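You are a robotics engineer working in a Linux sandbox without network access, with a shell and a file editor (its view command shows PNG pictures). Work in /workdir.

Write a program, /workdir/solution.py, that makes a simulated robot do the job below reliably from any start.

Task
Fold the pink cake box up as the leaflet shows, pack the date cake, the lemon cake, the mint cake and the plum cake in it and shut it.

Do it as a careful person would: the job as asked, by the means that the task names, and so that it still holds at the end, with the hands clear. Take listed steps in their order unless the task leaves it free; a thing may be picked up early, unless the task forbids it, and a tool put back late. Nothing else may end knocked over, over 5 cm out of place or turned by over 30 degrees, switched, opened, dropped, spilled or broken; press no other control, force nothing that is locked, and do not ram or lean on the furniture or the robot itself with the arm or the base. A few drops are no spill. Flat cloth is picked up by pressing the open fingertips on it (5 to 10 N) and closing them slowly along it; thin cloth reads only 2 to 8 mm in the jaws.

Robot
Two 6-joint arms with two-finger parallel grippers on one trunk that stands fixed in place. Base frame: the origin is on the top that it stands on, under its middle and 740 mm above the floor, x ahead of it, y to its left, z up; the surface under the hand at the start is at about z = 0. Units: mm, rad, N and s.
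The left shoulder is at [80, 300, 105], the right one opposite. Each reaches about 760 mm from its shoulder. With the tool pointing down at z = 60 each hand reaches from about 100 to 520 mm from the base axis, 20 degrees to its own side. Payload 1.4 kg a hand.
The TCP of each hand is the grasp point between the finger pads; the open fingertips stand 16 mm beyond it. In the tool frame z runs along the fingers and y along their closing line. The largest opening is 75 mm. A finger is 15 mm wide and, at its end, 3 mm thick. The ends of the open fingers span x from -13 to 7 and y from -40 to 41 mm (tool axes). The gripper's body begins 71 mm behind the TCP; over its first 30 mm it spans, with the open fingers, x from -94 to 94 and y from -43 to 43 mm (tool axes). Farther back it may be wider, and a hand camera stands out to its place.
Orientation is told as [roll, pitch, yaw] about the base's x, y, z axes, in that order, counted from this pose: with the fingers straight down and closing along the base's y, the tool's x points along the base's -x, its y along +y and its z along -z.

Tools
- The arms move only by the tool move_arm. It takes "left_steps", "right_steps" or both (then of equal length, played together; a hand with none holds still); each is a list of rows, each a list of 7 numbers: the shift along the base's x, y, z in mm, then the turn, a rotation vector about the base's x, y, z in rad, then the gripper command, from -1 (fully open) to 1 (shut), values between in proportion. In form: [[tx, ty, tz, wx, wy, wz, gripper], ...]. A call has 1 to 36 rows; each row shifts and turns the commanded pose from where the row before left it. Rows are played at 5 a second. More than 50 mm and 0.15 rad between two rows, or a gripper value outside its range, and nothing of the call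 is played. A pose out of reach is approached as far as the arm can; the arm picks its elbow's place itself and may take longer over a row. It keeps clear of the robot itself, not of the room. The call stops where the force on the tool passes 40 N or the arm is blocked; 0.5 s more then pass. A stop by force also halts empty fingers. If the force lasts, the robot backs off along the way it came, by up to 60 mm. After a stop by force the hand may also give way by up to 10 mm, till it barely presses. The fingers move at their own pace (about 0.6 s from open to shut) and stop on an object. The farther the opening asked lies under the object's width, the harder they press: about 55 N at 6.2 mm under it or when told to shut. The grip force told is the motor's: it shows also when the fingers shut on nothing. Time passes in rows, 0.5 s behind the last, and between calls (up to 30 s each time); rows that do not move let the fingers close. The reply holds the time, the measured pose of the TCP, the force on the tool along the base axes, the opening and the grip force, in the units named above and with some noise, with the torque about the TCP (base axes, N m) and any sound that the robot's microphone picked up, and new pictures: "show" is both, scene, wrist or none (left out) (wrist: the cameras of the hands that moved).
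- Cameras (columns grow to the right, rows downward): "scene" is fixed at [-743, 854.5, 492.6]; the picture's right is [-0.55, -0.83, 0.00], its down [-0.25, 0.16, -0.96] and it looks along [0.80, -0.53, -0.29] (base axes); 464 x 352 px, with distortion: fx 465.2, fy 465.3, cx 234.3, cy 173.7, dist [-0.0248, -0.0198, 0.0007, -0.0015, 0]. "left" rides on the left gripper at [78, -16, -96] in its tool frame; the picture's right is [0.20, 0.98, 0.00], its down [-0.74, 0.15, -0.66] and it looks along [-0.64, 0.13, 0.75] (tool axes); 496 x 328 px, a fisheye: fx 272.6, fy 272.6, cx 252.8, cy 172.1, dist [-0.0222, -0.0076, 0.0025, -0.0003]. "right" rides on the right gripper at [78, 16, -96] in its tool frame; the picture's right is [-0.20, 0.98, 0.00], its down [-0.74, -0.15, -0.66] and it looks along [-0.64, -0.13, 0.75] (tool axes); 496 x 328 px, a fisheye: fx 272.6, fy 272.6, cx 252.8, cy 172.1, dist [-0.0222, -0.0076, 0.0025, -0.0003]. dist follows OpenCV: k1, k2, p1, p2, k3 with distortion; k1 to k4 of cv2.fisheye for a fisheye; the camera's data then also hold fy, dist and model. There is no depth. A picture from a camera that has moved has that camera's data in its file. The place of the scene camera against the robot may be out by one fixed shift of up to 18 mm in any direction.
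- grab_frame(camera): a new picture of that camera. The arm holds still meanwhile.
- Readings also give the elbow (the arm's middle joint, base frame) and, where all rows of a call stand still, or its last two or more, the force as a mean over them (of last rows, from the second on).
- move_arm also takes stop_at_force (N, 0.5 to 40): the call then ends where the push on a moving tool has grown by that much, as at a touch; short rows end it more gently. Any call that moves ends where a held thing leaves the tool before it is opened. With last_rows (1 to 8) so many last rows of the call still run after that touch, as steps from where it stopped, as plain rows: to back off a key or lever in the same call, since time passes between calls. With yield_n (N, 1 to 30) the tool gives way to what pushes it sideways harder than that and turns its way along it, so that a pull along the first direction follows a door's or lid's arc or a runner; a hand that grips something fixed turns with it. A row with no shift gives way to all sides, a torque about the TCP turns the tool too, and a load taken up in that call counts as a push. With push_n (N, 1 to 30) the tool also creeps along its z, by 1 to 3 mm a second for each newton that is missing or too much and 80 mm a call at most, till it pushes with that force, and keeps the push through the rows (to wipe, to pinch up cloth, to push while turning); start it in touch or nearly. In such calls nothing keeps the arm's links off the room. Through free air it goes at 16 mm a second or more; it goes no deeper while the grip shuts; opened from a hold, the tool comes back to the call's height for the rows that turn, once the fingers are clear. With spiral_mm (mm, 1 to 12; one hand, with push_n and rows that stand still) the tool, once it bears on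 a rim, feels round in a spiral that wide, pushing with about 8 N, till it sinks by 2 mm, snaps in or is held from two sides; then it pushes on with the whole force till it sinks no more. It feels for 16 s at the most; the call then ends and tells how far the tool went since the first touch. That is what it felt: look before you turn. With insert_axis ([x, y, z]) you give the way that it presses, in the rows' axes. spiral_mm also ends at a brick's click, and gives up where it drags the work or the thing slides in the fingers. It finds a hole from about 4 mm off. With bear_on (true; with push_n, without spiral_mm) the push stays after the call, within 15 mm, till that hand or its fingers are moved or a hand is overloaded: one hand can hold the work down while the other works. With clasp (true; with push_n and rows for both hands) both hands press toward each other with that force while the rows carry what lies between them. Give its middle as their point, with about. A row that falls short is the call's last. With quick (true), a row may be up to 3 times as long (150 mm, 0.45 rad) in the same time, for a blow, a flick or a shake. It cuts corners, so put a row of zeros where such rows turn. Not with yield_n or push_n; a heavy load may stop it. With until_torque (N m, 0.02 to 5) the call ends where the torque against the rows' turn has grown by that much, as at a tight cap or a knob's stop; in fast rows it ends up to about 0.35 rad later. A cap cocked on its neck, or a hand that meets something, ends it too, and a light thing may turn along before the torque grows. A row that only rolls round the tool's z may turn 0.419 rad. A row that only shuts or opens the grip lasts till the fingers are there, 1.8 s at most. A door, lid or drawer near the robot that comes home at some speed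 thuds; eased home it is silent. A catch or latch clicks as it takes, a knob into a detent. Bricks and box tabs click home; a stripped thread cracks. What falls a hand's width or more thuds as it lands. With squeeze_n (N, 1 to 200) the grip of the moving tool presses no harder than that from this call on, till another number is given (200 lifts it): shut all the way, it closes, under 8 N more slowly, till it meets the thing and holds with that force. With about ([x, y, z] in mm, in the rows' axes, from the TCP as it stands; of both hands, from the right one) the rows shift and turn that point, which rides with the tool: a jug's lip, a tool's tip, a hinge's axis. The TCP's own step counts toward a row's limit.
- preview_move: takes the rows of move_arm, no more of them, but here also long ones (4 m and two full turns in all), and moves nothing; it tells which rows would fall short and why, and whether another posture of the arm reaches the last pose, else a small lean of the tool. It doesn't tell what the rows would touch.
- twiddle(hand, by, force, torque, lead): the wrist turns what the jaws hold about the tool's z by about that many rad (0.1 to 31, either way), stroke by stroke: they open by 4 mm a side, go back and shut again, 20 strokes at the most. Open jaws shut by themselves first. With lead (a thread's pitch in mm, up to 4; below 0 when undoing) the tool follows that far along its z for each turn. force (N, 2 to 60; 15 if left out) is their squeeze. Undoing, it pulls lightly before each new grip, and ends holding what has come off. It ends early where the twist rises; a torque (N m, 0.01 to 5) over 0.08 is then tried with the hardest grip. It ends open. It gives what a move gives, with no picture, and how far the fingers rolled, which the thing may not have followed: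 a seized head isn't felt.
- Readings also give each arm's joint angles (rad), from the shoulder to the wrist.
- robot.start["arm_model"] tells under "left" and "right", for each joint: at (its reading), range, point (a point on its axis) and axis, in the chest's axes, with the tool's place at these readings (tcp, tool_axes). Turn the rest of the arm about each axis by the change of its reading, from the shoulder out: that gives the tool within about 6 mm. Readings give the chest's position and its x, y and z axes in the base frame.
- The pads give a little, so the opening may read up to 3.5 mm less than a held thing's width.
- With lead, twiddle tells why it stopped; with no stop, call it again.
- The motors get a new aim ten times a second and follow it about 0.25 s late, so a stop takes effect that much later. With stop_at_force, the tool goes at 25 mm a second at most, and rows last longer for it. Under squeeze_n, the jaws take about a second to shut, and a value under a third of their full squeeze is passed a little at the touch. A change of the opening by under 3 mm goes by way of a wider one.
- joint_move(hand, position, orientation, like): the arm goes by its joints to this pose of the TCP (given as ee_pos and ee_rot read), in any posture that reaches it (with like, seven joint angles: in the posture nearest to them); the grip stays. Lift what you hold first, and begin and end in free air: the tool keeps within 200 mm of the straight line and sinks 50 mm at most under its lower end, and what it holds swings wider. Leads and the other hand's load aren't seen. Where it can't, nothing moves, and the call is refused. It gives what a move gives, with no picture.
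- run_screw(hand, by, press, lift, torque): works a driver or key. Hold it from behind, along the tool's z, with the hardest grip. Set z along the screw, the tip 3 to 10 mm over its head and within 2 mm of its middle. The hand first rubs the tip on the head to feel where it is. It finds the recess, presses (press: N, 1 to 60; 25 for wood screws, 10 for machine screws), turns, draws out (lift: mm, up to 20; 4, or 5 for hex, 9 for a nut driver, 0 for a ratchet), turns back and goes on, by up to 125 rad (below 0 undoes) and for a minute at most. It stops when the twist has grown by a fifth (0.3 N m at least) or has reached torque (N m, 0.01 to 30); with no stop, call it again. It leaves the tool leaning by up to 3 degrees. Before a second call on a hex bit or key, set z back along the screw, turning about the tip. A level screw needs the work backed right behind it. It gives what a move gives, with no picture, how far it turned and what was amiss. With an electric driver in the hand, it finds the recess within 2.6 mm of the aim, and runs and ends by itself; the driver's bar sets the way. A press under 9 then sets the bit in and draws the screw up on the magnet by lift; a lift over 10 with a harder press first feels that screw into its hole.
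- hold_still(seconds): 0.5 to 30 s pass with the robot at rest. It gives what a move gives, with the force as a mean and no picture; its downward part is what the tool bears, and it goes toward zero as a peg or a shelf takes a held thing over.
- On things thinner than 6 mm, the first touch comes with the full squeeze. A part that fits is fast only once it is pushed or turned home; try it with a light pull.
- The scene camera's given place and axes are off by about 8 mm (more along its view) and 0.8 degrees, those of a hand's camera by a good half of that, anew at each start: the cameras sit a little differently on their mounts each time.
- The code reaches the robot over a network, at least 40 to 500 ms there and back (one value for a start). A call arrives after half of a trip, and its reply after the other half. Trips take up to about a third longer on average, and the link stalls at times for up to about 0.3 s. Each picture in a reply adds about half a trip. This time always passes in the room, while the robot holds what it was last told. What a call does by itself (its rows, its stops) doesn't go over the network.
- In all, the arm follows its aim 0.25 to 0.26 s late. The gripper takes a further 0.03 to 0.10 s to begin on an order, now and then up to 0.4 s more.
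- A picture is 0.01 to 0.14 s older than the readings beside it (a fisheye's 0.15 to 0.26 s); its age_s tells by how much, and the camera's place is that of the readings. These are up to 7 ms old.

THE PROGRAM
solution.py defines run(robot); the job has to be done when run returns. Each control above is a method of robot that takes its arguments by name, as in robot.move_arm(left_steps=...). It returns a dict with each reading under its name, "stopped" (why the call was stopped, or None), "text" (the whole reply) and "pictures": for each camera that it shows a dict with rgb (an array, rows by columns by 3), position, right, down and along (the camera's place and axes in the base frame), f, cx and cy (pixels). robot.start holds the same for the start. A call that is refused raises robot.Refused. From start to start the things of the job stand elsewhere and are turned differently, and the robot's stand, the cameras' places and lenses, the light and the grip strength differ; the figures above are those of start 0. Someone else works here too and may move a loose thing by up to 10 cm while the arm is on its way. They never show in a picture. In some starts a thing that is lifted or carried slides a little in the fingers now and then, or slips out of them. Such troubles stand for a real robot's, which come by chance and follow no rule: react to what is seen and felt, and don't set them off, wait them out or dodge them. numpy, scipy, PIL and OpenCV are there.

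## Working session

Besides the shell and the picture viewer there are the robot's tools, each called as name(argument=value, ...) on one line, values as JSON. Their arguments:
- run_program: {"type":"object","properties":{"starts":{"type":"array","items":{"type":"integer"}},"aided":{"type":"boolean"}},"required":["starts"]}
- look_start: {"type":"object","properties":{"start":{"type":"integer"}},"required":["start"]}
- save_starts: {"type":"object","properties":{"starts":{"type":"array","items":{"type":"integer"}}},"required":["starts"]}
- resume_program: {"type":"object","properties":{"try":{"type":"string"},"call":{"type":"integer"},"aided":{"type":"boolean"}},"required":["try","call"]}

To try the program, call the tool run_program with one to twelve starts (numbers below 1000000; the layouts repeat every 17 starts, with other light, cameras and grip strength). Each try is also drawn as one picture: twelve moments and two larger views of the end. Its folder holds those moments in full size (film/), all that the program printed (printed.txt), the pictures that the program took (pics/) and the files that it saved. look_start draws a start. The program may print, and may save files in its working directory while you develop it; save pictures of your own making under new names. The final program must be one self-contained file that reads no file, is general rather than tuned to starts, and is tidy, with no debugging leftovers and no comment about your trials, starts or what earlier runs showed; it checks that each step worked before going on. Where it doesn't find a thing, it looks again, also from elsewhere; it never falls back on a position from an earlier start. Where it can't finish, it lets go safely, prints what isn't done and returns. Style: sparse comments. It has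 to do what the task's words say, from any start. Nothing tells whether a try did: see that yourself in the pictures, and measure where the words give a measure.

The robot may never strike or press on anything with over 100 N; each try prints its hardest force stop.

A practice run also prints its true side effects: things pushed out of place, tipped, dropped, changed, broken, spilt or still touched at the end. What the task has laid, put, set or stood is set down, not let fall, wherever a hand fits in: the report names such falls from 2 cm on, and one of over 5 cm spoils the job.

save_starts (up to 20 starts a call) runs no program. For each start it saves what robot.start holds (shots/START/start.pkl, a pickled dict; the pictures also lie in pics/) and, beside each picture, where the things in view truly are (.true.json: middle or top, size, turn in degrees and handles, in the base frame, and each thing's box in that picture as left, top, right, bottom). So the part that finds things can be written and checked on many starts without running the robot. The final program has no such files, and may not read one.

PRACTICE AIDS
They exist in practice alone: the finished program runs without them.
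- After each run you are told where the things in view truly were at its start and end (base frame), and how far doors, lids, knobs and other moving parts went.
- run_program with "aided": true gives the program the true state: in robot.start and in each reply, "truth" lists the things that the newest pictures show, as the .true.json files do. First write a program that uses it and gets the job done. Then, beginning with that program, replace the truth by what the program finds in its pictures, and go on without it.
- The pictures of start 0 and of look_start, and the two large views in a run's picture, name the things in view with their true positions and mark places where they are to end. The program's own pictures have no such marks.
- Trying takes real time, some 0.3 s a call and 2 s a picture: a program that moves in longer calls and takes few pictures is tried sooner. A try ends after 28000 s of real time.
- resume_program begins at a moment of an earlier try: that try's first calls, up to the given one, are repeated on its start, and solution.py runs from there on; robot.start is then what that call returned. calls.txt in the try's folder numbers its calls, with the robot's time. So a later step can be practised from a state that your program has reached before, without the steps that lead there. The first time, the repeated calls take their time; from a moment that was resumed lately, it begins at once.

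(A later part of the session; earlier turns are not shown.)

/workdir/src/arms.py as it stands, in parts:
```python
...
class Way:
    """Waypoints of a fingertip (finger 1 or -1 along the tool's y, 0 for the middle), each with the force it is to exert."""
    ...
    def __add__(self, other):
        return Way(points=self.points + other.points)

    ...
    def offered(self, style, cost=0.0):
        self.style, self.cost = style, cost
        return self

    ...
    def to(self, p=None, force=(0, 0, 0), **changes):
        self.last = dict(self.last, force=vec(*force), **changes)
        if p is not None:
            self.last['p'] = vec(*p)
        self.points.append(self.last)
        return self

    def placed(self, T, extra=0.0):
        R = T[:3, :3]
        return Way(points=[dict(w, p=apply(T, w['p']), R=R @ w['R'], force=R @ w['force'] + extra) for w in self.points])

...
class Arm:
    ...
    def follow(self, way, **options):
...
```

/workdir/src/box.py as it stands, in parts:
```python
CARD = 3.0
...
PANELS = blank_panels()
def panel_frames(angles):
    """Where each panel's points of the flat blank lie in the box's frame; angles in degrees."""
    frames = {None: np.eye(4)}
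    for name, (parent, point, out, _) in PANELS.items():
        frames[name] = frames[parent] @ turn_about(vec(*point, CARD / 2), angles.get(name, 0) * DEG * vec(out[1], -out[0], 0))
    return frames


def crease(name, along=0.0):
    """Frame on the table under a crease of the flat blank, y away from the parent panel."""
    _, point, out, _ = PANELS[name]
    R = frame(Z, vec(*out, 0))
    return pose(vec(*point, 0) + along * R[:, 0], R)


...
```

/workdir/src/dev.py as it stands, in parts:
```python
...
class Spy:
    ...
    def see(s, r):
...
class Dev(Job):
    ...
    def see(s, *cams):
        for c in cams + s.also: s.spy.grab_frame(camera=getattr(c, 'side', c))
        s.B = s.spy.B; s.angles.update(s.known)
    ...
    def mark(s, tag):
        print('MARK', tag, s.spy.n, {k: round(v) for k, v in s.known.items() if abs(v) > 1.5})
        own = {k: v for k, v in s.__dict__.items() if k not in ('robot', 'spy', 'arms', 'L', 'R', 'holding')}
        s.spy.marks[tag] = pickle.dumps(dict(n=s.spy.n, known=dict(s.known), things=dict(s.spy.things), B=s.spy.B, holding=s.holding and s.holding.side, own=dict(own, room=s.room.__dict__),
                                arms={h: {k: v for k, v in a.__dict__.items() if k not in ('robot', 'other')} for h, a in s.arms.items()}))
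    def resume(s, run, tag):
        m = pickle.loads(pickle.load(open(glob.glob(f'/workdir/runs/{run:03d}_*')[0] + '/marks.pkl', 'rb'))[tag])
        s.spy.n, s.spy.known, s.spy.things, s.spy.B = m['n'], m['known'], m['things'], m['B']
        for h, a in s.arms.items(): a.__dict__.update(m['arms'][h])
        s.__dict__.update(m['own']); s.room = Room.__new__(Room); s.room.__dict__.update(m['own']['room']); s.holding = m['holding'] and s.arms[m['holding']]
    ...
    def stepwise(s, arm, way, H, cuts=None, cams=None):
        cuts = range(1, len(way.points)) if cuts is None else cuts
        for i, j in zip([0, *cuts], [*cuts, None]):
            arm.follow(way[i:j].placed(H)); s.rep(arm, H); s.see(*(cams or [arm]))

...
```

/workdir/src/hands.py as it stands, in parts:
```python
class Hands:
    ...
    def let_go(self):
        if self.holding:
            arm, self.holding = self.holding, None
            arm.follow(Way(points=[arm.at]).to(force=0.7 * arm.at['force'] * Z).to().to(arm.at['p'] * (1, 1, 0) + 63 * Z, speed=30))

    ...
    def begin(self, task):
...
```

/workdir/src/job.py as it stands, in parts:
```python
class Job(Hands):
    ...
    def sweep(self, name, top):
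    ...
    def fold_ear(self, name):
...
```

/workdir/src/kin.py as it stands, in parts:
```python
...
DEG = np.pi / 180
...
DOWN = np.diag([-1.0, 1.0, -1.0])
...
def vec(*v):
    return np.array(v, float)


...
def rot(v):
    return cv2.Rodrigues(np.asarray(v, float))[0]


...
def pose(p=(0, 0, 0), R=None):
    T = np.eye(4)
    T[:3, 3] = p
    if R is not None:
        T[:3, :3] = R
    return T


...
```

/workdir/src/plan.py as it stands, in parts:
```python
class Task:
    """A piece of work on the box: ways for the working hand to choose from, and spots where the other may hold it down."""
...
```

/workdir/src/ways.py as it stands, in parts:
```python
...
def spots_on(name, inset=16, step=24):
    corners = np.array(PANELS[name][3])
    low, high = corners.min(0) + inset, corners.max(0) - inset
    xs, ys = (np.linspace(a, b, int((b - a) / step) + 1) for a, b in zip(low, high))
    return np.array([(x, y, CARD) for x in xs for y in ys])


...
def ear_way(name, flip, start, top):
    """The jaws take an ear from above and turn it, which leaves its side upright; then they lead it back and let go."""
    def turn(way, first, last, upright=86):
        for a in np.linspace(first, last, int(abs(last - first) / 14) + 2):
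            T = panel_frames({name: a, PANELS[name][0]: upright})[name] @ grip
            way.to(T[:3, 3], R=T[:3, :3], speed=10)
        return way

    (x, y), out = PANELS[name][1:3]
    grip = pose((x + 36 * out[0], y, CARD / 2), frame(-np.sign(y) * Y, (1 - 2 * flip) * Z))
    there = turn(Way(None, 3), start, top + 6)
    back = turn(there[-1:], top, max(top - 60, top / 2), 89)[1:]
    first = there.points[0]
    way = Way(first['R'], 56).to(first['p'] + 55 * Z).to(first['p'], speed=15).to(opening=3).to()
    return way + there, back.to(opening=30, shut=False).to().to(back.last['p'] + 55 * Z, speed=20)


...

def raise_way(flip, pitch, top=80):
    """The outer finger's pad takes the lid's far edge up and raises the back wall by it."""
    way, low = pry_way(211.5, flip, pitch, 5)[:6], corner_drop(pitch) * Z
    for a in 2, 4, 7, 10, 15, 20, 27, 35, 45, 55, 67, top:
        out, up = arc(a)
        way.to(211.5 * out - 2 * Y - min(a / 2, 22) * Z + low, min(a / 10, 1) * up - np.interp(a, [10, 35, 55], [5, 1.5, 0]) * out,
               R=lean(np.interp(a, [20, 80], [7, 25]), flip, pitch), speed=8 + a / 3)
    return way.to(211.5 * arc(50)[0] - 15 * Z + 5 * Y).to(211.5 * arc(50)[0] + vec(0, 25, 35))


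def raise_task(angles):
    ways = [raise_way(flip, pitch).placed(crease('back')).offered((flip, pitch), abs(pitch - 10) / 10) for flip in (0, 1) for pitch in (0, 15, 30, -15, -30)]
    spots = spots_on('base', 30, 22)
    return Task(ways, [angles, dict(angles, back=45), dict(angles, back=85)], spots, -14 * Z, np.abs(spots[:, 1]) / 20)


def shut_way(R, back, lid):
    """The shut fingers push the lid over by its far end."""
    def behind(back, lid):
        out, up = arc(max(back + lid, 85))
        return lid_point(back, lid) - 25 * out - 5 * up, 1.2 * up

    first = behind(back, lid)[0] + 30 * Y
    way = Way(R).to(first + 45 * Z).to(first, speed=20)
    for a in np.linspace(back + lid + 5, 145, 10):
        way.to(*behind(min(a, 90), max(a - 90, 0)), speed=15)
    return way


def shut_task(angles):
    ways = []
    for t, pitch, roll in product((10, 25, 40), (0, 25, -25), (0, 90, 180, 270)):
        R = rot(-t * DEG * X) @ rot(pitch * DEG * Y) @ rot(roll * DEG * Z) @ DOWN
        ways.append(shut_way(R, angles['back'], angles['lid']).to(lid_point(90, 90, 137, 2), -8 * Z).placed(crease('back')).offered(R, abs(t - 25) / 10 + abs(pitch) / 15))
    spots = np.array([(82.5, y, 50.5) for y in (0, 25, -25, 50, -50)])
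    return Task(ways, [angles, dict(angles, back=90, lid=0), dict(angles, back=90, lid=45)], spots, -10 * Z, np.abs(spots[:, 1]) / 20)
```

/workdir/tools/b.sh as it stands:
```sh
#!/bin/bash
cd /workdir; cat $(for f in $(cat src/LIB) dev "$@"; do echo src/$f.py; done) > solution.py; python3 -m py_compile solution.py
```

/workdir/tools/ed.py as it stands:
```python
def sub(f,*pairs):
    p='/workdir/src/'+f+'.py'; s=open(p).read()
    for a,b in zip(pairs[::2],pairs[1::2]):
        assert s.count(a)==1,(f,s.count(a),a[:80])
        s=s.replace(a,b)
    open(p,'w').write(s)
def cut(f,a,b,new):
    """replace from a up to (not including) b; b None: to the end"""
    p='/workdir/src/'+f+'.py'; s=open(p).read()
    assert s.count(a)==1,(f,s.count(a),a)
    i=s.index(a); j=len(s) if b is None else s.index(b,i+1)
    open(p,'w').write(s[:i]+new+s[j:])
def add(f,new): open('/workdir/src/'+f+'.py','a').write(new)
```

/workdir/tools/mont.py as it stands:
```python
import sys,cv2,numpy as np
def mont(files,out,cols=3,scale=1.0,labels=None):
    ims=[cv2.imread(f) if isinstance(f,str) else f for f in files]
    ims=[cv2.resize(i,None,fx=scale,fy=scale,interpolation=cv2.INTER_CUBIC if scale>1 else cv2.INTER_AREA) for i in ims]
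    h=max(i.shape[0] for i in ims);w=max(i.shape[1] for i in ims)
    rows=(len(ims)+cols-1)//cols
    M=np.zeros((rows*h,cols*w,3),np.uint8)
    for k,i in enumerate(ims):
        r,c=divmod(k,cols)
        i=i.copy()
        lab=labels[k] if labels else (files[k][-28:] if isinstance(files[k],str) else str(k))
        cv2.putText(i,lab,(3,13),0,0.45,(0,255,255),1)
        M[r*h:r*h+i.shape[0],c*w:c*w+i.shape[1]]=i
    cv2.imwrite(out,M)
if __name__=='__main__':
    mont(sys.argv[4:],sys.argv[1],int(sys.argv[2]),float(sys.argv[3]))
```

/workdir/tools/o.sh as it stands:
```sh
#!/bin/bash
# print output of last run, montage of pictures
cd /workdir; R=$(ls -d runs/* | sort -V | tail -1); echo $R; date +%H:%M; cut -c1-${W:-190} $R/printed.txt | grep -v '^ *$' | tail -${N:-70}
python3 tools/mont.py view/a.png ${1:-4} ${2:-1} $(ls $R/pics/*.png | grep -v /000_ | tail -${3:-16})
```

```bash
cd /workdir && N=100 W=170 tools/o.sh 4 0.7 16
```

```text
runs/062_start1
01:23
   #0 truth box (346,204,51), wing+:96, wing-:54, tuck:102, bear+:90, bear-:83, side+:89, side-:91, inner:90
plan (346,204,51) right (array([ 0. , -0.3, -1. ]), array([ 1., -0.,  0.])) 22 hold [-216.    20.5    3. ] [ 0.1 -0.2 -1. ]
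   #320  tip [  1.4 -17.5  25.7] err [ 1.4 -6.9 -0.4] F [ 3. -4. -3.] o 0.0 g 46.3
   #322  tip [  1.3 -11.8  23.2] err [ 1.3  0.2 -2.3] F [ 2. -3. -3.] o 0.0 g 45.7
   #324 truth wing-:102
   #326 truth wing-:59
plan (346,204,51) left (0, 82.9, 160) 24 hold [-235.7  -18.5    3. ] [ 0.1  0.2 -1. ]
   #333 stopped in row 21 (left hand): the held thing left the tool; the commanded pose is now the measured one
Traceback (most recent call last):
  File "solution.py", line 1269, in run
    try: main(d)
         ~~~~^^^
  File "solution.py", line 1276, in main
    d.sweep('wing-', 125); d.fold_ear('bear-'); d.mark('wings')
                           ~~~~~~~~~~^^^^^^^^^
  File "solution.py", line 1167, in fold_ear
    arm.follow(there.placed(self.B))
    ~~~~~~~~~~^^^^^^^^^^^^^^^^^^^^^^
  File "solution.py", line 407, in follow
    return self.play(q, load, [0 if w['shut'] else w['opening'] for w in fine], **options)
           ~~~~~~~~~^^^^^^^^^^^^^^^^^^^^^^^^^^^^^^^^^^^^^^^^^^^^^^^^^^^^^^^^^^^^^^^^^^^^^^
  File "solution.py", line 456, in play
    raise (Slip if 'left the tool' in self.reply['stopped'] else Trouble)(f'the {self.side} arm was {self.reply["stopped"]}')
<run_path>.Slip: the left arm was stopped in row 21 (left hand): the held thing left the tool; the commanded pose is now the measured one
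```

```bash
cd /workdir && python3 - <<'E'
exec(open('tools/ed.py').read())
sub('ways',"there = turn(Way(None, 3), start, top + 6)","there = turn(Way(None, 3).to(shut=True), start, top + 3)[1:]",
".to(opening=3).to()\n    return way + there",".to(opening=3).to(shut=True).to().to().to()\n    return way + there",
"grip = pose((x + 36 * out[0], y, CARD / 2)","grip = pose((x + 38 * out[0], np.sign(y) * 110, CARD / 2)")
sub('job',"arm.follow(there.placed(self.B))","arm.follow(there.placed(self.B), squeeze_n=28)")
E
cat > src/t1.py <<'E'

def main(d):
    d.resume(61, 'wings')
    d.sweep('wing-', 145); d.mark('wing'); d.fold_ear('bear-'); d.mark('wings')
    arm, style = d.begin(raise_task(d.angles)); d.also = ('left',)
    H = d.B @ crease('back'); way = raise_way(*style)
    d.stepwise(arm, way, H, [6, 11, 15, 18]); d.mark('raised')
E
tools/b.sh t1
```

```text
(no output)
```

resume_program(try="061_start1", call=314, aided=true)

```text
start 1: the program ran to its end; ended at 1030 s after 65 calls; force stops 0; side effects: cake box is still touched; picture: runs/063_start1/film.png
truly, at the start (base frame, mm): pink cake box middle [316.0, 192.0, 2.0], turned 103.0 degrees; date cake middle [674.0, 112.0, 20.0], turned 104.0 degrees; pink cake box inside top [314.0, 192.0, 3.0], turned 103.0 degrees; lemon cake middle [659.0, 201.0, 20.0], turned 100.0 degrees; mint cake middle [570.0, 185.0, 20.0], turned 104.0 degrees; plum cake middle [585.0, 97.0, 20.0], turned 92.0 degrees; pink cake box right front ear middle [402.0, 320.0, 2.0], turned to -0.0 degrees (shut 90.0, open 0.0); pink cake box front wall middle [424.0, 217.0, 2.0], turned to -0.0 degrees (shut 90.0, open 0.0); pink cake box wall top middle [451.0, 223.0, 2.0], turned to -0.0 degrees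 (shut 90.0, open 0.0); pink cake box inner wall middle [477.0, 230.0, 2.0], turned to 0.0 degrees (shut 90.0, open 0.0); pink cake box right side middle [292.0, 295.0, 2.0], turned to 0.0 degrees (shut 90.0, open 0.0); pink cake box left front ear middle [449.0, 115.0, 2.0], turned to -0.0 degrees (shut 90.0, open 0.0); pink cake box right back ear middle [185.0, 270.0, 2.0], turned to 0.0 degrees (shut 90.0, open 0.0); pink cake box left side middle [340.0, 89.0, 2.0], turned to 0.0 degrees (shut 90.0, open 0.0); cake box leaflet middle [601.0, -169.0, 133.0], turned 166.0 degrees; pink cake box back wall middle [208.0, 167.0, 2.0], turned to -0.0 degrees (shut 90.0, open 0.0)
truly, at the end (base frame, mm): pink cake box middle [369.0, 194.0, 2.0], turned 136.0 degrees; date cake middle [675.0, 112.0, 20.0], turned 104.0 degrees; pink cake box inside top [367.0, 192.0, 3.0], turned 136.0 degrees; lemon cake middle [659.0, 201.0, 20.0], turned 100.0 degrees; mint cake middle [571.0, 185.0, 20.0], turned 104.0 degrees; plum cake middle [586.0, 97.0, 20.0], turned 92.0 degrees; pink cake box right side middle [310.0, 251.0, 26.0], turned to 89.2 degrees (shut 90.0, open 0.0); pink cake box right front ear middle [389.0, 290.0, 26.0], turned to 89.6 degrees (shut 90.0, open 0.0); pink cake box inner wall middle [424.0, 251.0, 26.0], turned to 90.0 degrees (shut 90.0, open 0.0); pink cake box front wall middle [429.0, 256.0, 26.0], turned to 89.4 degrees (shut 90.0, open 0.0); pink cake box wall top middle [427.0, 254.0, 50.0], turned to 89.2 degrees (shut 90.0, open 0.0); pink cake box right back ear middle [271.0, 172.0, 26.0], turned to 89.9 degrees (shut 90.0, open 0.0); pink cake box left side middle [427.0, 137.0, 26.0], turned to 90.8 degrees (shut 90.0, open 0.0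); pink cake box left back ear middle [350.0, 97.0, 25.0], turned to 91.5 degrees (shut 90.0, open 0.0); pink cake box lid flap middle [177.0, -4.0, 79.0], turned to 101.6 degrees (shut 90.0, open 0.0); pink cake box back wall middle [291.0, 114.0, 2.0], turned to 0.0 degrees (shut 90.0, open 0.0)
truly, parts that move: pink cake box right front ear turns from 90 (shut) to 0 (open) degrees: -0 at the start, -0 to 89.6 on the way, 89.6 at the end; pink cake box front wall turns from 90 (shut) to 0 (open) degrees: -0 at the start, -0 to 89.4 on the way, 89.4 at the end; pink cake box wall top turns from 90 (shut) to 0 (open) degrees: -0 at the start, -0 to 89.3 on the way, 89.2 at the end; pink cake box inner wall turns from 90 (shut) to 0 (open) degrees: 0 at the start, 0 to 90 on the way, 90 at the end; pink cake box right side turns from 90 (shut) to 0 (open) degrees: 0 at the start, 0 to 89.2 on the way, 89.2 at the end; pink cake box left front ear turns from 90 (shut) to 0 (open) degrees: -0 at the start, -0 to 89.6 on the way, 89.6 at the end; pink cake box right back ear turns from 90 (shut) to 0 (open) degrees: 0 at the start, 0 to 90 on the way, 89.9 at the end; pink cake box left side turns from 90 (shut) to 0 (open) degrees: 0 at the start, 0 to 90.8 on the way, 90.8 at the end
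```

```bash
cd /workdir && N=100 W=170 tools/o.sh 4 0.7 16
```

```text
runs/063_start1
01:27
   #0 truth box (346,204,51), wing+:96, wing-:54, tuck:102, bear+:90, bear-:83, side+:89, side-:91, inner:90
plan (346,204,51) right (array([ 0. , -0.3, -1. ]), array([ 1., -0.,  0.])) 22 hold [-216.    20.5    3. ] [ 0.1 -0.2 -1. ]
   #320  tip [ -0.2 -16.3  25.4] err [-0.2 -5.7 -0.7] F [ 1. -5. -2.] o 0.0 g 46.3
   #322  tip [  0.2 -10.3  13.4] err [ 0.2  9.1 -6.6] F [ 2. -7. -8.] o 0.0 g 45.7
   #324 truth wing-:97
   #326 truth wing-:58
MARK wing 326 {'fear+': 90, 'front': 89, 'top': 89, 'inner': 90, 'side+': 89, 'fear-': 90, 'bear+': 90, 'side-': 91, 'bear-': 83, 'wing+': 96, 'wing-': 58, 'tuck': 102}
plan (346,204,51) left (0, 82.9, 160) 24 hold [-235.7  -18.5    3. ] [ 0.1  0.2 -1. ]
   #335 truth box (358,199,48), bear-:146, lid:1, side-:89, back:-2
   #337 truth bear-:87, side-:90
plan (358,199,48) left (0, 87.2, 160) 25 hold [-235.7  -18.5    3. ] [ 0.1  0.2 -1. ]
   #346 truth box (366,195,46), bear-:149, lid:2, side-:89, back:-2
   #348 truth bear-:89, side-:90, back:-1
plan (366,195,46) left (0, 88.9, 160) 23 hold [-235.7  -18.5    3. ] [ 0.1  0.2 -1. ]
   #356 truth box (368,193,46) tilt 1, bear-:153, lid:2, side-:89, back:-3
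   #358 truth lid:1, bear-:92, back:-1, side-:91
MARK wings 358 {'fear+': 90, 'front': 89, 'top': 89, 'inner': 90, 'side+': 89, 'fear-': 90, 'bear+': 90, 'side-': 91, 'bear-': 92, 'wing+': 96, 'wing-': 58, 'tuck': 102}
plan (368,193,46) right (1, 15) 24 hold [33.9 25.7  3. ] [ 0.2 -0.  -1. ]
   #364 truth lid:-0
   #365  tip [ -1.8 216.8   6.2] err [-1.8  8.3  4.7] F [ 1. -7. -8.] o 60.6 g 2.6
   #368  tip [ -2.3 202.6  47.9] err [-2.3  0.3 -0.8] F [ 1. -5.  1.] o 60.6 g 2.2
   #369 truth box (369,194,46), lid:7
   #371  tip [ -1.9 161.6 127.5] err [-1.9 14.  -1.6] F [-0. -5. -1.] o 60.5 g 1.1
   #372 truth lid:35
   #374  tip [ -0.8  29.5 190.6] err [-0.8 -5.2  2.8] F [ 0. -0.  1.] o 60.2 g 0.0
   #375 truth back:0, lid:22
   #377  tip [  2.6 160.9 197.3] err [ 2.6 -0.   0.2] F [1. 1. 0.] o 60.2 g 0.1
MARK raised 379 {'fear+': 90, 'front': 89, 'top': 89, 'inner': 90, 'side+': 89, 'fear-': 90, 'bear+': 90, 'side-': 91, 'lid': 22, 'bear-': 92, 'wing+': 96, 'wing-': 58, '
```

```bash
cd /workdir && python3 - <<'E'
exec(open('tools/ed.py').read())
cut('ways','def raise_way(','def shut_way(','''def raise_way(wing, flip, pitch, top):
    """The jaws take the lid by a wing and raise the back wall with it; then they lead it back and let go."""
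    def turn(way, first, last):
        for a in np.linspace(first, last, int(abs(last - first) / 12) + 2):
            T = panel_frames({'back': a})['lid'] @ pose(grip, rot(-0.15 * a * DEG * Y) @ R)
            way.to(T[:3, 3], R=T[:3, :3], speed=12)
        return way

    grip, R = vec(-205, PANELS[wing][1][1], 21), rot(-pitch * DEG * Y) @ rot(flip * np.pi * Z) @ DOWN
    way = turn(Way(R, 56).to(grip - 55 * R[:, 2]).to(grip, speed=15).to(opening=3).to(shut=True).to().to().to(), 0, top)
    back = turn(way[-1:], top, top / 2)[1:]
    return way, back.to(opening=50, shut=False).to().to(back.last['p'] - 55 * back.last['R'][:, 2], speed=20)


def raise_task(angles):
    styles = product(('wing+', 'wing-'), (0, 1), (0, 20, 38), (88, 55))
    ways = [Way.__add__(*raise_way(*style)).offered(style, (88 - style[3]) / 5 + abs(style[2] - 30) / 15) for style in styles]
    spots = spots_on('base', 30, 22)
    return Task(ways, [angles, dict(angles, back=45), dict(angles, back=88)], spots, -14 * Z, np.abs(spots[:, 1]) / 20)


''')
add('job','''
    def raise_back(self):
        arm, style = self.begin(raise_task(self.angles))
        for way in raise_way(*style):
            arm.follow(way.placed(self.B), squeeze_n=28)
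            self.see(arm)
''')
E
cat > src/t1.py <<'E'

def main(d):
    d.resume(63, 'wings'); d.also = ('scene',)
    d.raise_back(); d.mark('raised')
    arm, R = d.begin(shut_task(d.angles)); d.mark('shut')
    H = d.B @ crease('back'); way = shut_way(R, d.angles['back'], d.angles['lid'])
    d.stepwise(arm, way, H, [2, 6, 9], cams=['left']); d.let_go(); d.mark('half')
E
tools/b.sh t1
```

```text
(no output)
```

resume_program(try="063_start1", call=358, aided=true)

```text
start 1: the program ran to its end; ended at 1174 s after 42 calls; force stops 0; side effects: cake box lid is still touched; cake box flap is still touched; picture: runs/064_start1/film.png
truly, at the start (base frame, mm): pink cake box middle [316.0, 192.0, 2.0], turned 103.0 degrees; date cake middle [674.0, 112.0, 20.0], turned 104.0 degrees; pink cake box inside top [314.0, 192.0, 3.0], turned 103.0 degrees; lemon cake middle [659.0, 201.0, 20.0], turned 100.0 degrees; mint cake middle [570.0, 185.0, 20.0], turned 104.0 degrees; plum cake middle [585.0, 97.0, 20.0], turned 92.0 degrees; pink cake box right front ear middle [402.0, 320.0, 2.0], turned to -0.0 degrees (shut 90.0, open 0.0); pink cake box front wall middle [424.0, 217.0, 2.0], turned to -0.0 degrees (shut 90.0, open 0.0); pink cake box wall top middle [451.0, 223.0, 2.0], turned to -0.0 degrees (shut 90.0, open 0.0); pink cake box inner wall middle [477.0, 230.0, 2.0], turned to 0.0 degrees (shut 90.0, open 0.0); pink cake box right side middle [292.0, 295.0, 2.0], turned to 0.0 degrees (shut 90.0, open 0.0); pink cake box left front ear middle [449.0, 115.0, 2.0], turned to -0.0 degrees (shut 90.0, open 0.0); pink cake box right back ear middle [185.0, 270.0, 2.0], turned to 0.0 degrees (shut 90.0, open 0.0); pink cake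 box left side middle [340.0, 89.0, 2.0], turned to 0.0 degrees (shut 90.0, open 0.0); cake box leaflet middle [601.0, -169.0, 133.0], turned 166.0 degrees; pink cake box back wall middle [208.0, 167.0, 2.0], turned to -0.0 degrees (shut 90.0, open 0.0)
truly, at the end (base frame, mm): pink cake box middle [408.0, 103.0, 2.0], turned 90.0 degrees; date cake middle [675.0, 112.0, 20.0], turned 104.0 degrees; lemon cake middle [659.0, 201.0, 20.0], turned 100.0 degrees; mint cake middle [571.0, 185.0, 20.0], turned 104.0 degrees; plum cake middle [586.0, 97.0, 20.0], turned 92.0 degrees; pink cake box lid flap middle [454.0, 103.0, 136.0], turned to 109.8 degrees (shut 90.0, open 0.0); pink cake box lid middle [385.0, 103.0, 102.0], turned to 49.5 degrees (shut 90.0, open 0.0); pink cake box wall top middle [492.0, 103.0, 50.0], turned to 90.1 degrees (shut 90.0, open 0.0); pink cake box inner wall middle [488.0, 103.0, 26.0], turned to 89.0 degrees (shut 90.0, open 0.0); pink cake box front wall middle [495.0, 103.0, 26.0], turned to 89.4 degrees (shut 90.0, open 0.0); pink cake box right lid wing middle [399.0, 180.0, 90.0], turned to 90.2 degrees (shut 90.0, open 0.0); pink cake box right side middle [408.0, 185.0, 26.0], turned to 89.3 degrees (shut 90.0, open 0.0); pink cake box left lid wing middle [396.0, 13.0, 93.0], turned to 48.0 degrees (shut 90.0, open 0.0); pink cake box left side middle [408.0, 21.0, 26.0], turned to 90.5 degrees (shut 90.0, open 0.0); pink cake box back wall middle [322.0, 103.0, 26.0], turned to 90.5 degrees (shut 90.0, open 0.0); pink cake box left back ear middle [326.0, 49.0, 25.0], turned to 91.3 degrees (shut 90.0, open 0.0)
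truly, parts that move: pink cake box right front ear turns from 90 (shut) to 0 (open) degrees: -0 at the start, -0 to 89.6 on the way, 89.6 at the end; pink cake box front wall turns from 90 (shut) to 0 (open) degrees: -0 at the start, -0 to 90.5 on the way, 89.4 at the end; pink cake box wall top turns from 90 (shut) to 0 (open) degrees: -0 at the start, -0 to 90.1 on the way, 90.1 at the end; pink cake box inner wall turns from 90 (shut) to 0 (open) degrees: 0 at the start, 0 to 89.9 on the way, 89 at the end; pink cake box right side turns from 90 (shut) to 0 (open) degrees: 0 at the start, 0 to 89.3 on the way, 89.3 at the end; pink cake box left front ear turns from 90 (shut) to 0 (open) degrees: -0 at the start, -0 to -0 on the way, -0 at the end; pink cake box right back ear turns from 90 (shut) to 0 (open) degrees: 0 at the start, 0 to 90.3 on the way, 90.3 at the end; pink cake box left side turns from 90 (shut) to 0 (open) degrees: 0 at the start, 0 to 90.8 on the way, 90.5 at the end
```

```bash
cd /workdir && N=100 W=170 tools/o.sh 4 0.7 16
```

```text
runs/064_start1
01:35
   #0 truth box (368,193,46), lid:1, tuck:102, wing-:58, bear-:92, wing+:96, back:-1, side-:91, bear+:90, side+:89, top:89
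slide (402,114,15) left None 25 
   #363 truth box (400,116,14)
plan (400,116,14) left ('wing+', 0, 38, 55) 10 hold [ 11.3 -25.8   3. ] [-0.1  0.4 -0.9]
   #369 truth back:0
   #372 truth box (401,118,13) tilt 1, wing+:90, lid:-3, back:52
   #373 truth box (401,118,13) tilt 1
   #375 truth box (402,119,13), back:15, lid:-2
MARK raised 376 {'fear+': 90, 'front': 89, 'top': 89, 'inner': 90, 'side+': 89, 'fear-': 90, 'bear+': 90, 'side-': 91, 'back': 15, 'bear-': 91, 'wing+': 90, 'wing-': 58, 
slide (400,101,-0) left None 25 
   #381 truth box (398,103,-1)
plan (398,103,-1) right (array([ 0.4, -0.4, -0.8]), array([ 0. ,  0.9, -0.4])) 4 hold [82.5 50.  50.5] [ 0.1 -0.4 -0.9]
   #386 truth box (399,103,-1)
MARK shut 387 {'fear+': 90, 'front': 89, 'top': 90, 'inner': 89, 'side+': 89, 'fear-': 90, 'bear+': 90, 'side-': 91, 'back': 15, 'lid': -2, 'bear-': 91, 'wing+': 90, 'win
   #388  tip [  0.3 236.8  27.2] err [ 0.3 -0.2  0.2] F [-1. -2. -1.] o 0.0 g 46.2
   #391  tip [  1.6 101.9 164.2] err [ 1.6 -3.8  4.5] F [ 3. -2.  1.] o 0.0 g 45.9
   #392 truth box (408,103,-1), front:90, lid:11
   #394  tip [ -0.6 -30.9 186.3] err [-0.6 -5.3  1.6] F [ 2. -2.  2.] o 0.0 g 46.0
   #395 truth lid:12
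   #397  tip [   0.5 -105.9  140.5] err [0.5 3.5 7.8] F [ 2. -3. -2.] o 0.0 g 45.8
   #398 truth tuck:112, lid:49, wing-:49, back:91
MARK half 400 {'fear+': 90, 'front': 90, 'top': 90, 'inner': 89, 'side+': 89, 'fear-': 90, 'bear+': 90, 'side-': 90, 'back': 90, 'lid': 49, 'bear-': 91, 'wing+': 90, 'win
```

View /workdir/view/a.png

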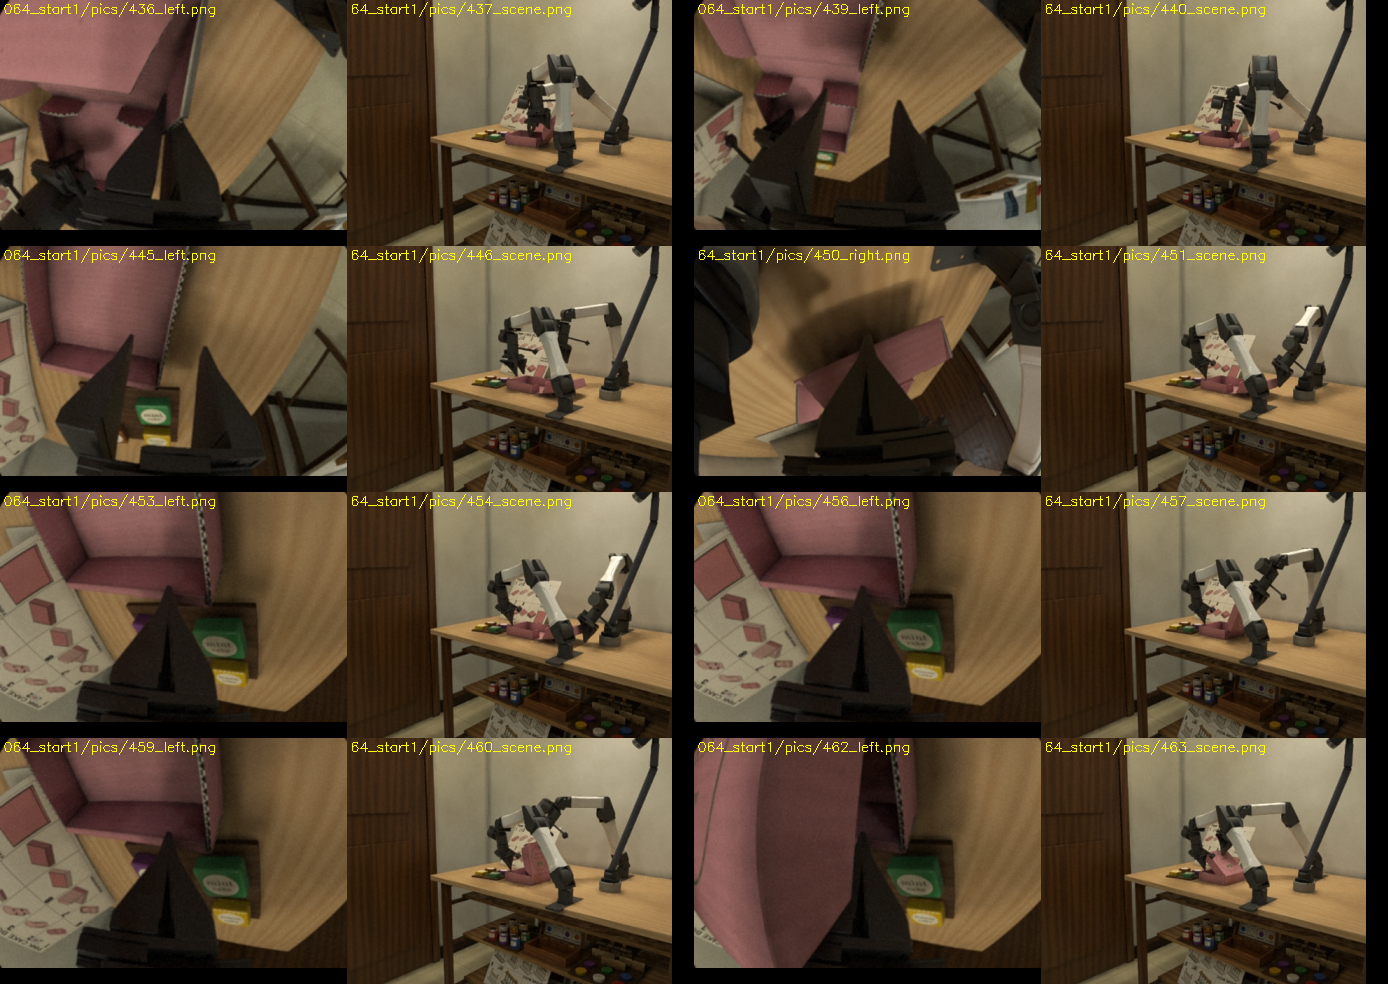

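```bash
cd /workdir && ls && wc -l src/*.py && cat tools/b.sh tools/o.sh && ls runs | tail -5
```

```text
__pycache__
old
pics
runs
shots
solution.py
src
start0
tools
view
  189 src/arms.py
   59 src/box.py
   68 src/cam.py
   83 src/dev.py
   94 src/hands.py
   59 src/job.py
  159 src/kin.py
  208 src/plan.py
   61 src/prim.py
  114 src/room.py
    7 src/t1.py
  250 src/ways.py
 1351 total
#!/bin/bash
cd /workdir; cat $(for f in $(cat src/LIB) dev "$@"; do echo src/$f.py; done) > solution.py; python3 -m py_compile solution.py
#!/bin/bash
# print output of last run, montage of pictures
cd /workdir; R=$(ls -d runs/* | sort -V | tail -1); echo $R; date +%H:%M; cut -c1-${W:-190} $R/printed.txt | grep -v '^ *$' | tail -${N:-70}
python3 tools/mont.py view/a.png ${1:-4} ${2:-1} $(ls $R/pics/*.png | grep -v /000_ | tail -${3:-16}) 
060_start1
061_start1
062_start1
063_start1
064_start1
```

```bash
cd /workdir && cat src/kin.py src/cam.py src/box.py
```

```text
import re
from itertools import product

import numpy as np
import cv2
from scipy import ndimage
from scipy.optimize import least_squares
from scipy.spatial import ConvexHull
from scipy.spatial.transform import Rotation

DEG = np.pi / 180
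X, Y, Z = np.eye(3)
DOWN = np.diag([-1.0, 1.0, -1.0])
SIGN = {'left': 1, 'right': -1}
OTHER = {'left': 'right', 'right': 'left'}


def vec(*v):
    return np.array(v, float)


def unit(v):
    v = np.asarray(v, float)
    return v / np.linalg.norm(v)


def wrap(a):
    return (a + np.pi) % (2 * np.pi) - np.pi


def rot(v):
    return cv2.Rodrigues(np.asarray(v, float))[0]


def rotvec(R):
    return Rotation.from_matrix(R).as_rotvec()


def pose(p=(0, 0, 0), R=None):
    T = np.eye(4)
    T[:3, 3] = p
    if R is not None:
        T[:3, :3] = R
    return T


def inv(T):
    return pose(-T[:3, :3].T @ T[:3, 3], T[:3, :3].T)


def apply(T, p):
    return np.asarray(p, float) @ np.swapaxes(T[..., :3, :3], -1, -2) + (T[:3, 3] if T.ndim == 2 else T[..., None, :3, 3])


def turn_about(point, v):
    R = rot(v)
    return pose(point - R @ point, R)


def frame(z, y):
    z = unit(z)
    y = unit(y - z * np.dot(y, z))
    return np.column_stack([np.cross(y, z), y, z])


def blend(A, B, s):
    R = rot(s * rotvec(B[:3, :3] @ A[:3, :3].T)) @ A[:3, :3]
    return pose(A[:3, 3] + s * (B[:3, 3] - A[:3, 3]), R)


def flat(x, y, yaw):
    T = np.tile(np.eye(4), np.shape(yaw) + (1, 1))
    T[..., 0, 0] = T[..., 1, 1] = np.cos(yaw)
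    T[..., 0, 1], T[..., 1, 0], T[..., 0, 3], T[..., 1, 3] = -np.sin(yaw), np.sin(yaw), x, y
    return T


def heading(T):
    return np.arctan2(T[..., 1, 0], T[..., 0, 0])


def dot(a, b):
    return np.einsum('...i,...i', a, b)


def norm(a):
    return np.sqrt(dot(a, a))


Q_LO = vec(-2.58, -1.535, 0.30, -1.535, 0.035, -2.059)
Q_HI = vec(3.01, 2.059, 3.054, 1.535, 3.106, 2.059)
UPPER, FORE, FORE_RISE, WRIST, HAND, HAND_OFFSET = 264.0, 245.0, 60.0, 74.0, 166.3, 44.0
FOOT = {side: vec(60, 300 * s, 105) for side, s in SIGN.items()}
STIFFNESS = vec(80, 80, 80, 10, 10, 10) * 1000
FRICTION_LAG = vec(0.4, 0.65, 0.65, 0.45, 0.5, 0.45) * DEG


def forward(side, q):
    """Tool poses, joint points and joint axes for any array of joint angles."""
    s = SIGN[side]
    q = np.moveaxis(np.asarray(q, float), -1, 0)[..., None]
    out = np.cos(q[0]) * X - s * np.sin(q[0]) * Y
    across = np.cos(q[0]) * Y + s * np.sin(q[0]) * X

    def link(angle):
        return np.sin(angle) * out + np.cos(angle) * Z

    fore, last = q[1] + q[2], q[1] + q[2] + q[3]
    shoulder = FOOT[side] + 20 * out
    elbow = shoulder + UPPER * link(q[1])
    wrist = elbow + FORE * link(fore) + FORE_RISE * link(fore - np.pi / 2)
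    hand = wrist + WRIST * link(last)
    up = link(last - np.pi / 2)
    z = np.sin(q[4]) * link(last) - s * np.cos(q[4]) * across
    level = s * np.cos(q[4]) * link(last) + np.sin(q[4]) * across
    x = -np.cos(q[5]) * up - s * np.sin(q[5]) * level
    y = np.cos(q[5]) * level - s * np.sin(q[5]) * up
    T = np.zeros(z.shape[:-1] + (4, 4))
    T[..., :3, :] = np.stack([x, y, z, hand + HAND * z + HAND_OFFSET * x], -1)
    T[..., 3, 3] = 1
    return (T, np.stack([shoulder - 20 * out, shoulder, elbow, wrist, hand, hand], -2),
            np.stack([0 * z - s * Z, across, across, across, s * up, -s * z], -2))


def inverse(side, T):
    """Joint angles for tool poses and their least distance (rad) from a limit; negative if out of reach."""
    s = SIGN[side]
    x, y, z, p = np.moveaxis(T[..., :3, :], -1, 0)
    hand = p - HAND * z - HAND_OFFSET * x - FOOT[side]
    az = np.arctan2(hand[..., 1], hand[..., 0])
    cos, sin = np.cos(az)[..., None], np.sin(az)[..., None]
    out, across = cos * X + sin * Y, cos * Y - sin * X
    pitch = np.pi / 2 - np.arctan2(dot(z, out), -z[..., 2])
    swing = np.arcsin(np.clip(dot(z, across), -1, 1))
    up = out * np.sin(pitch)[..., None] + Z * np.cos(pitch)[..., None]
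    roll = np.arctan2(dot(y, up), -dot(x, up))
    r, h = dot(hand, out) - 20 - WRIST * np.cos(pitch), hand[..., 2] + WRIST * np.sin(pitch)
    fore, d = np.hypot(FORE, FORE_RISE), np.hypot(r, h)
    bend = np.arccos(np.clip((d * d - UPPER ** 2 - fore ** 2) / (2 * UPPER * fore), -1, 1))
    q2 = np.arctan2(r, h) - np.arctan2(fore * np.sin(bend), UPPER + fore * np.cos(bend))
    q3 = bend + np.arctan2(FORE_RISE, FORE)
    q = np.stack([-s * az, q2, q3, pitch - q2 - q3 + np.pi / 2, np.pi / 2 + s * swing, -s * roll], -1)
    return q, np.minimum(np.minimum(q - Q_LO, Q_HI - q).min(-1), (UPPER + fore - 1 - d) / 50)


def jacobian(side, q, point=None):
    T, points, axes = forward(side, q)
    point = T[..., :3, 3] if point is None else point
    return np.concatenate([np.cross(axes, point[..., None, :] - points), axes], -1)


def read_pose(reply, side):
    return pose(reply[side + '_ee_pos'], Rotation.from_euler('xyz', reply[side + '_ee_rot']).as_matrix() @ DOWN)


def read_joints(reply, side):
    return np.delete(np.array(reply[side + '_joint angles'], float), 2)




class View:
    """One picture with its lens and the camera's place as read."""

    def __init__(self, pic):
        self.rgb = np.asarray(pic['rgb'])
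        self.h, self.w = self.rgb.shape[:2]
        self.f = vec(pic['f'], pic.get('fy', pic['f']))
        self.c = vec(pic['cx'], pic['cy'])
        self.fisheye = pic.get('model') == 'fisheye'
        self.k = np.array(pic.get('dist', np.zeros(5)), float)
        u, _, vt = np.linalg.svd(np.column_stack([pic['right'], pic['down'], pic['along']]))
        self.T = pose(pic['position'], u @ vt)

    def _bend(self, x, y):
        k, r2 = self.k, x * x + y * y
        gain = 1 + r2 * (k[0] + r2 * (k[1] + r2 * k[4]))
        return (x * gain + 2 * k[2] * x * y + k[3] * (r2 + 2 * x * x),
                y * gain + k[2] * (r2 + 2 * y * y) + 2 * k[3] * x * y)

    def _gain(self, angle):
        k, a2 = self.k, angle * angle
        return 1 + a2 * (k[0] + a2 * (k[1] + a2 * (k[2] + a2 * k[3])))

    def pixels(self, p):
        """Pixels of points given in the camera's frame; far outside the picture where unseen."""
        x, y, z = np.moveaxis(np.asarray(p, float), -1, 0)
        r = np.hypot(x, y) + 1e-9
        angle = np.arctan2(r, z)
        if self.fisheye:
            s = angle * self._gain(angle) / r
            uv = np.stack([x * s, y * s], -1)
        else:
            z = np.maximum(z, 1e-3)
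            uv = np.stack(self._bend(x / z, y / z), -1)
        return np.where((angle < (1.5 if self.fisheye else 0.95))[..., None], uv * self.f + self.c, -1e4)

    def project(self, p, T=None):
        return self.pixels(apply(inv(self.T if T is None else T), p))

    def rays(self, uv):
        u, v = np.moveaxis((np.asarray(uv, float) - self.c) / self.f, -1, 0)
        if self.fisheye:
            angle = r = np.hypot(u, v) + 1e-9
            for _ in range(5):
                angle = r / self._gain(angle)
            return np.stack([u / r * np.sin(angle), v / r * np.sin(angle), np.cos(angle)], -1)
        x, y = u, v
        for _ in range(5):
            bx, by = self._bend(x, y)
            x, y = x + u - bx, y + v - by
        d = np.stack([x, y, np.ones_like(x)], -1)
        return d / np.linalg.norm(d, axis=-1, keepdims=True)

    def on_level(self, uv, z, T=None):
        T = self.T if T is None else T
        d = self.rays(uv) @ T[:3, :3].T
        return T[:3, 3] + d * ((z - T[2, 3]) / np.minimum(d[..., 2:], -1e-3))

    def inside(self, uv, rim=2):
        return (uv[..., 0] > rim) & (uv[..., 0] < self.w - 1 - rim) & (uv[..., 1] > rim) & (uv[..., 1] < self.h - 1 - rim)


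def sample(image, uv):
    grid = np.asarray(uv, np.float32)
    out = cv2.remap(image, grid.reshape(len(grid), -1, 2), None, cv2.INTER_LINEAR)
    return out.reshape(grid.shape[:-1] + image.shape[2:])


CARD = 3.0


def both_ways(half):
    return half + [(x, -y) for x, y in half[::-1]]


def blank_panels():
    """name: (parent, point on its crease, direction away from the parent, outline), all in the flat blank."""
    panels = {
        'base': (None, (0, 0), (1, 0), both_ways([(-86.5, 81.5), (86.5, 81.5)])),
        'front': ('base', (86.5, 0), (1, 0), both_ways([(86.5, 81.5), (134, 81.5)])),
        'top': ('front', (134, 0), (1, 0), both_ways([(134, 73), (141.5, 73)])),
        'inner': ('top', (141.5, 0), (1, 0), both_ways([(141.5, 73), (187, 73)])),
        'back': ('base', (-86.5, 0), (-1, 0), both_ways([(-135, 81.5), (-86.5, 81.5)])),
        'lid': ('back', (-135, 0), (-1, 0), both_ways([(-297, 77.5), (-135, 77.5)])),
        'tuck': ('lid', (-297, 0), (-1, 0), both_ways([(-337, 62), (-297, 71)])),
    }
    for s, mark in (1, '+'), (-1, '-'):
        for name, parent, point, out, outline in (
                ('side', 'base', (0, 81.5), (0, 1), [(-83, 81.5), (-83, 129.5), (83, 129.5), (83, 81.5)]),
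                ('fear', 'side' + mark, (83, 106), (1, 0), [(83, 83.5), (83, 128), (125, 128), (141, 118), (141, 83.5)]),
                ('bear', 'side' + mark, (-83, 106), (-1, 0), [(-138, 83.5), (-138, 118), (-122, 128), (-83, 128), (-83, 83.5)]),
                ('wing', 'lid', (-216, 77.5), (0, 1), [(-289, 77.5), (-274, 116), (-185, 116), (-160, 108), (-141, 87), (-141, 77.5)])):
            panels[name + mark] = (parent, (point[0], s * point[1]), (out[0], s * out[1]), [(x, s * y) for x, y in outline][::s])
    return panels


PANELS = blank_panels()


def panel_frames(angles):
    """Where each panel's points of the flat blank lie in the box's frame; angles in degrees."""
    frames = {None: np.eye(4)}
    for name, (parent, point, out, _) in PANELS.items():
        frames[name] = frames[parent] @ turn_about(vec(*point, CARD / 2), angles.get(name, 0) * DEG * vec(out[1], -out[0], 0))
    return frames


def crease(name, along=0.0):
    """Frame on the table under a crease of the flat blank, y away from the parent panel."""
    _, point, out, _ = PANELS[name]
    R = frame(Z, vec(*out, 0))
    return pose(vec(*point, 0) + along * R[:, 0], R)


def rim_points(angles, step=45):
    frames, points = panel_frames(angles), []
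    for name, (*_, outline) in PANELS.items():
        corners = np.array([(x, y, CARD / 2) for x, y in outline])
        for a, b in zip(corners, np.roll(corners, 1, 0)):
            points += list(apply(frames[name], np.linspace(a, b, int(norm(b - a) / step) + 1, endpoint=False)))
    return np.unique(np.round(np.array(points) / 4), axis=0) * 4


def raised_panels(angles):
    return [name for name, F in panel_frames(angles).items() if F[2, 2] < 0.99 or F[2, 3] > 5]
```

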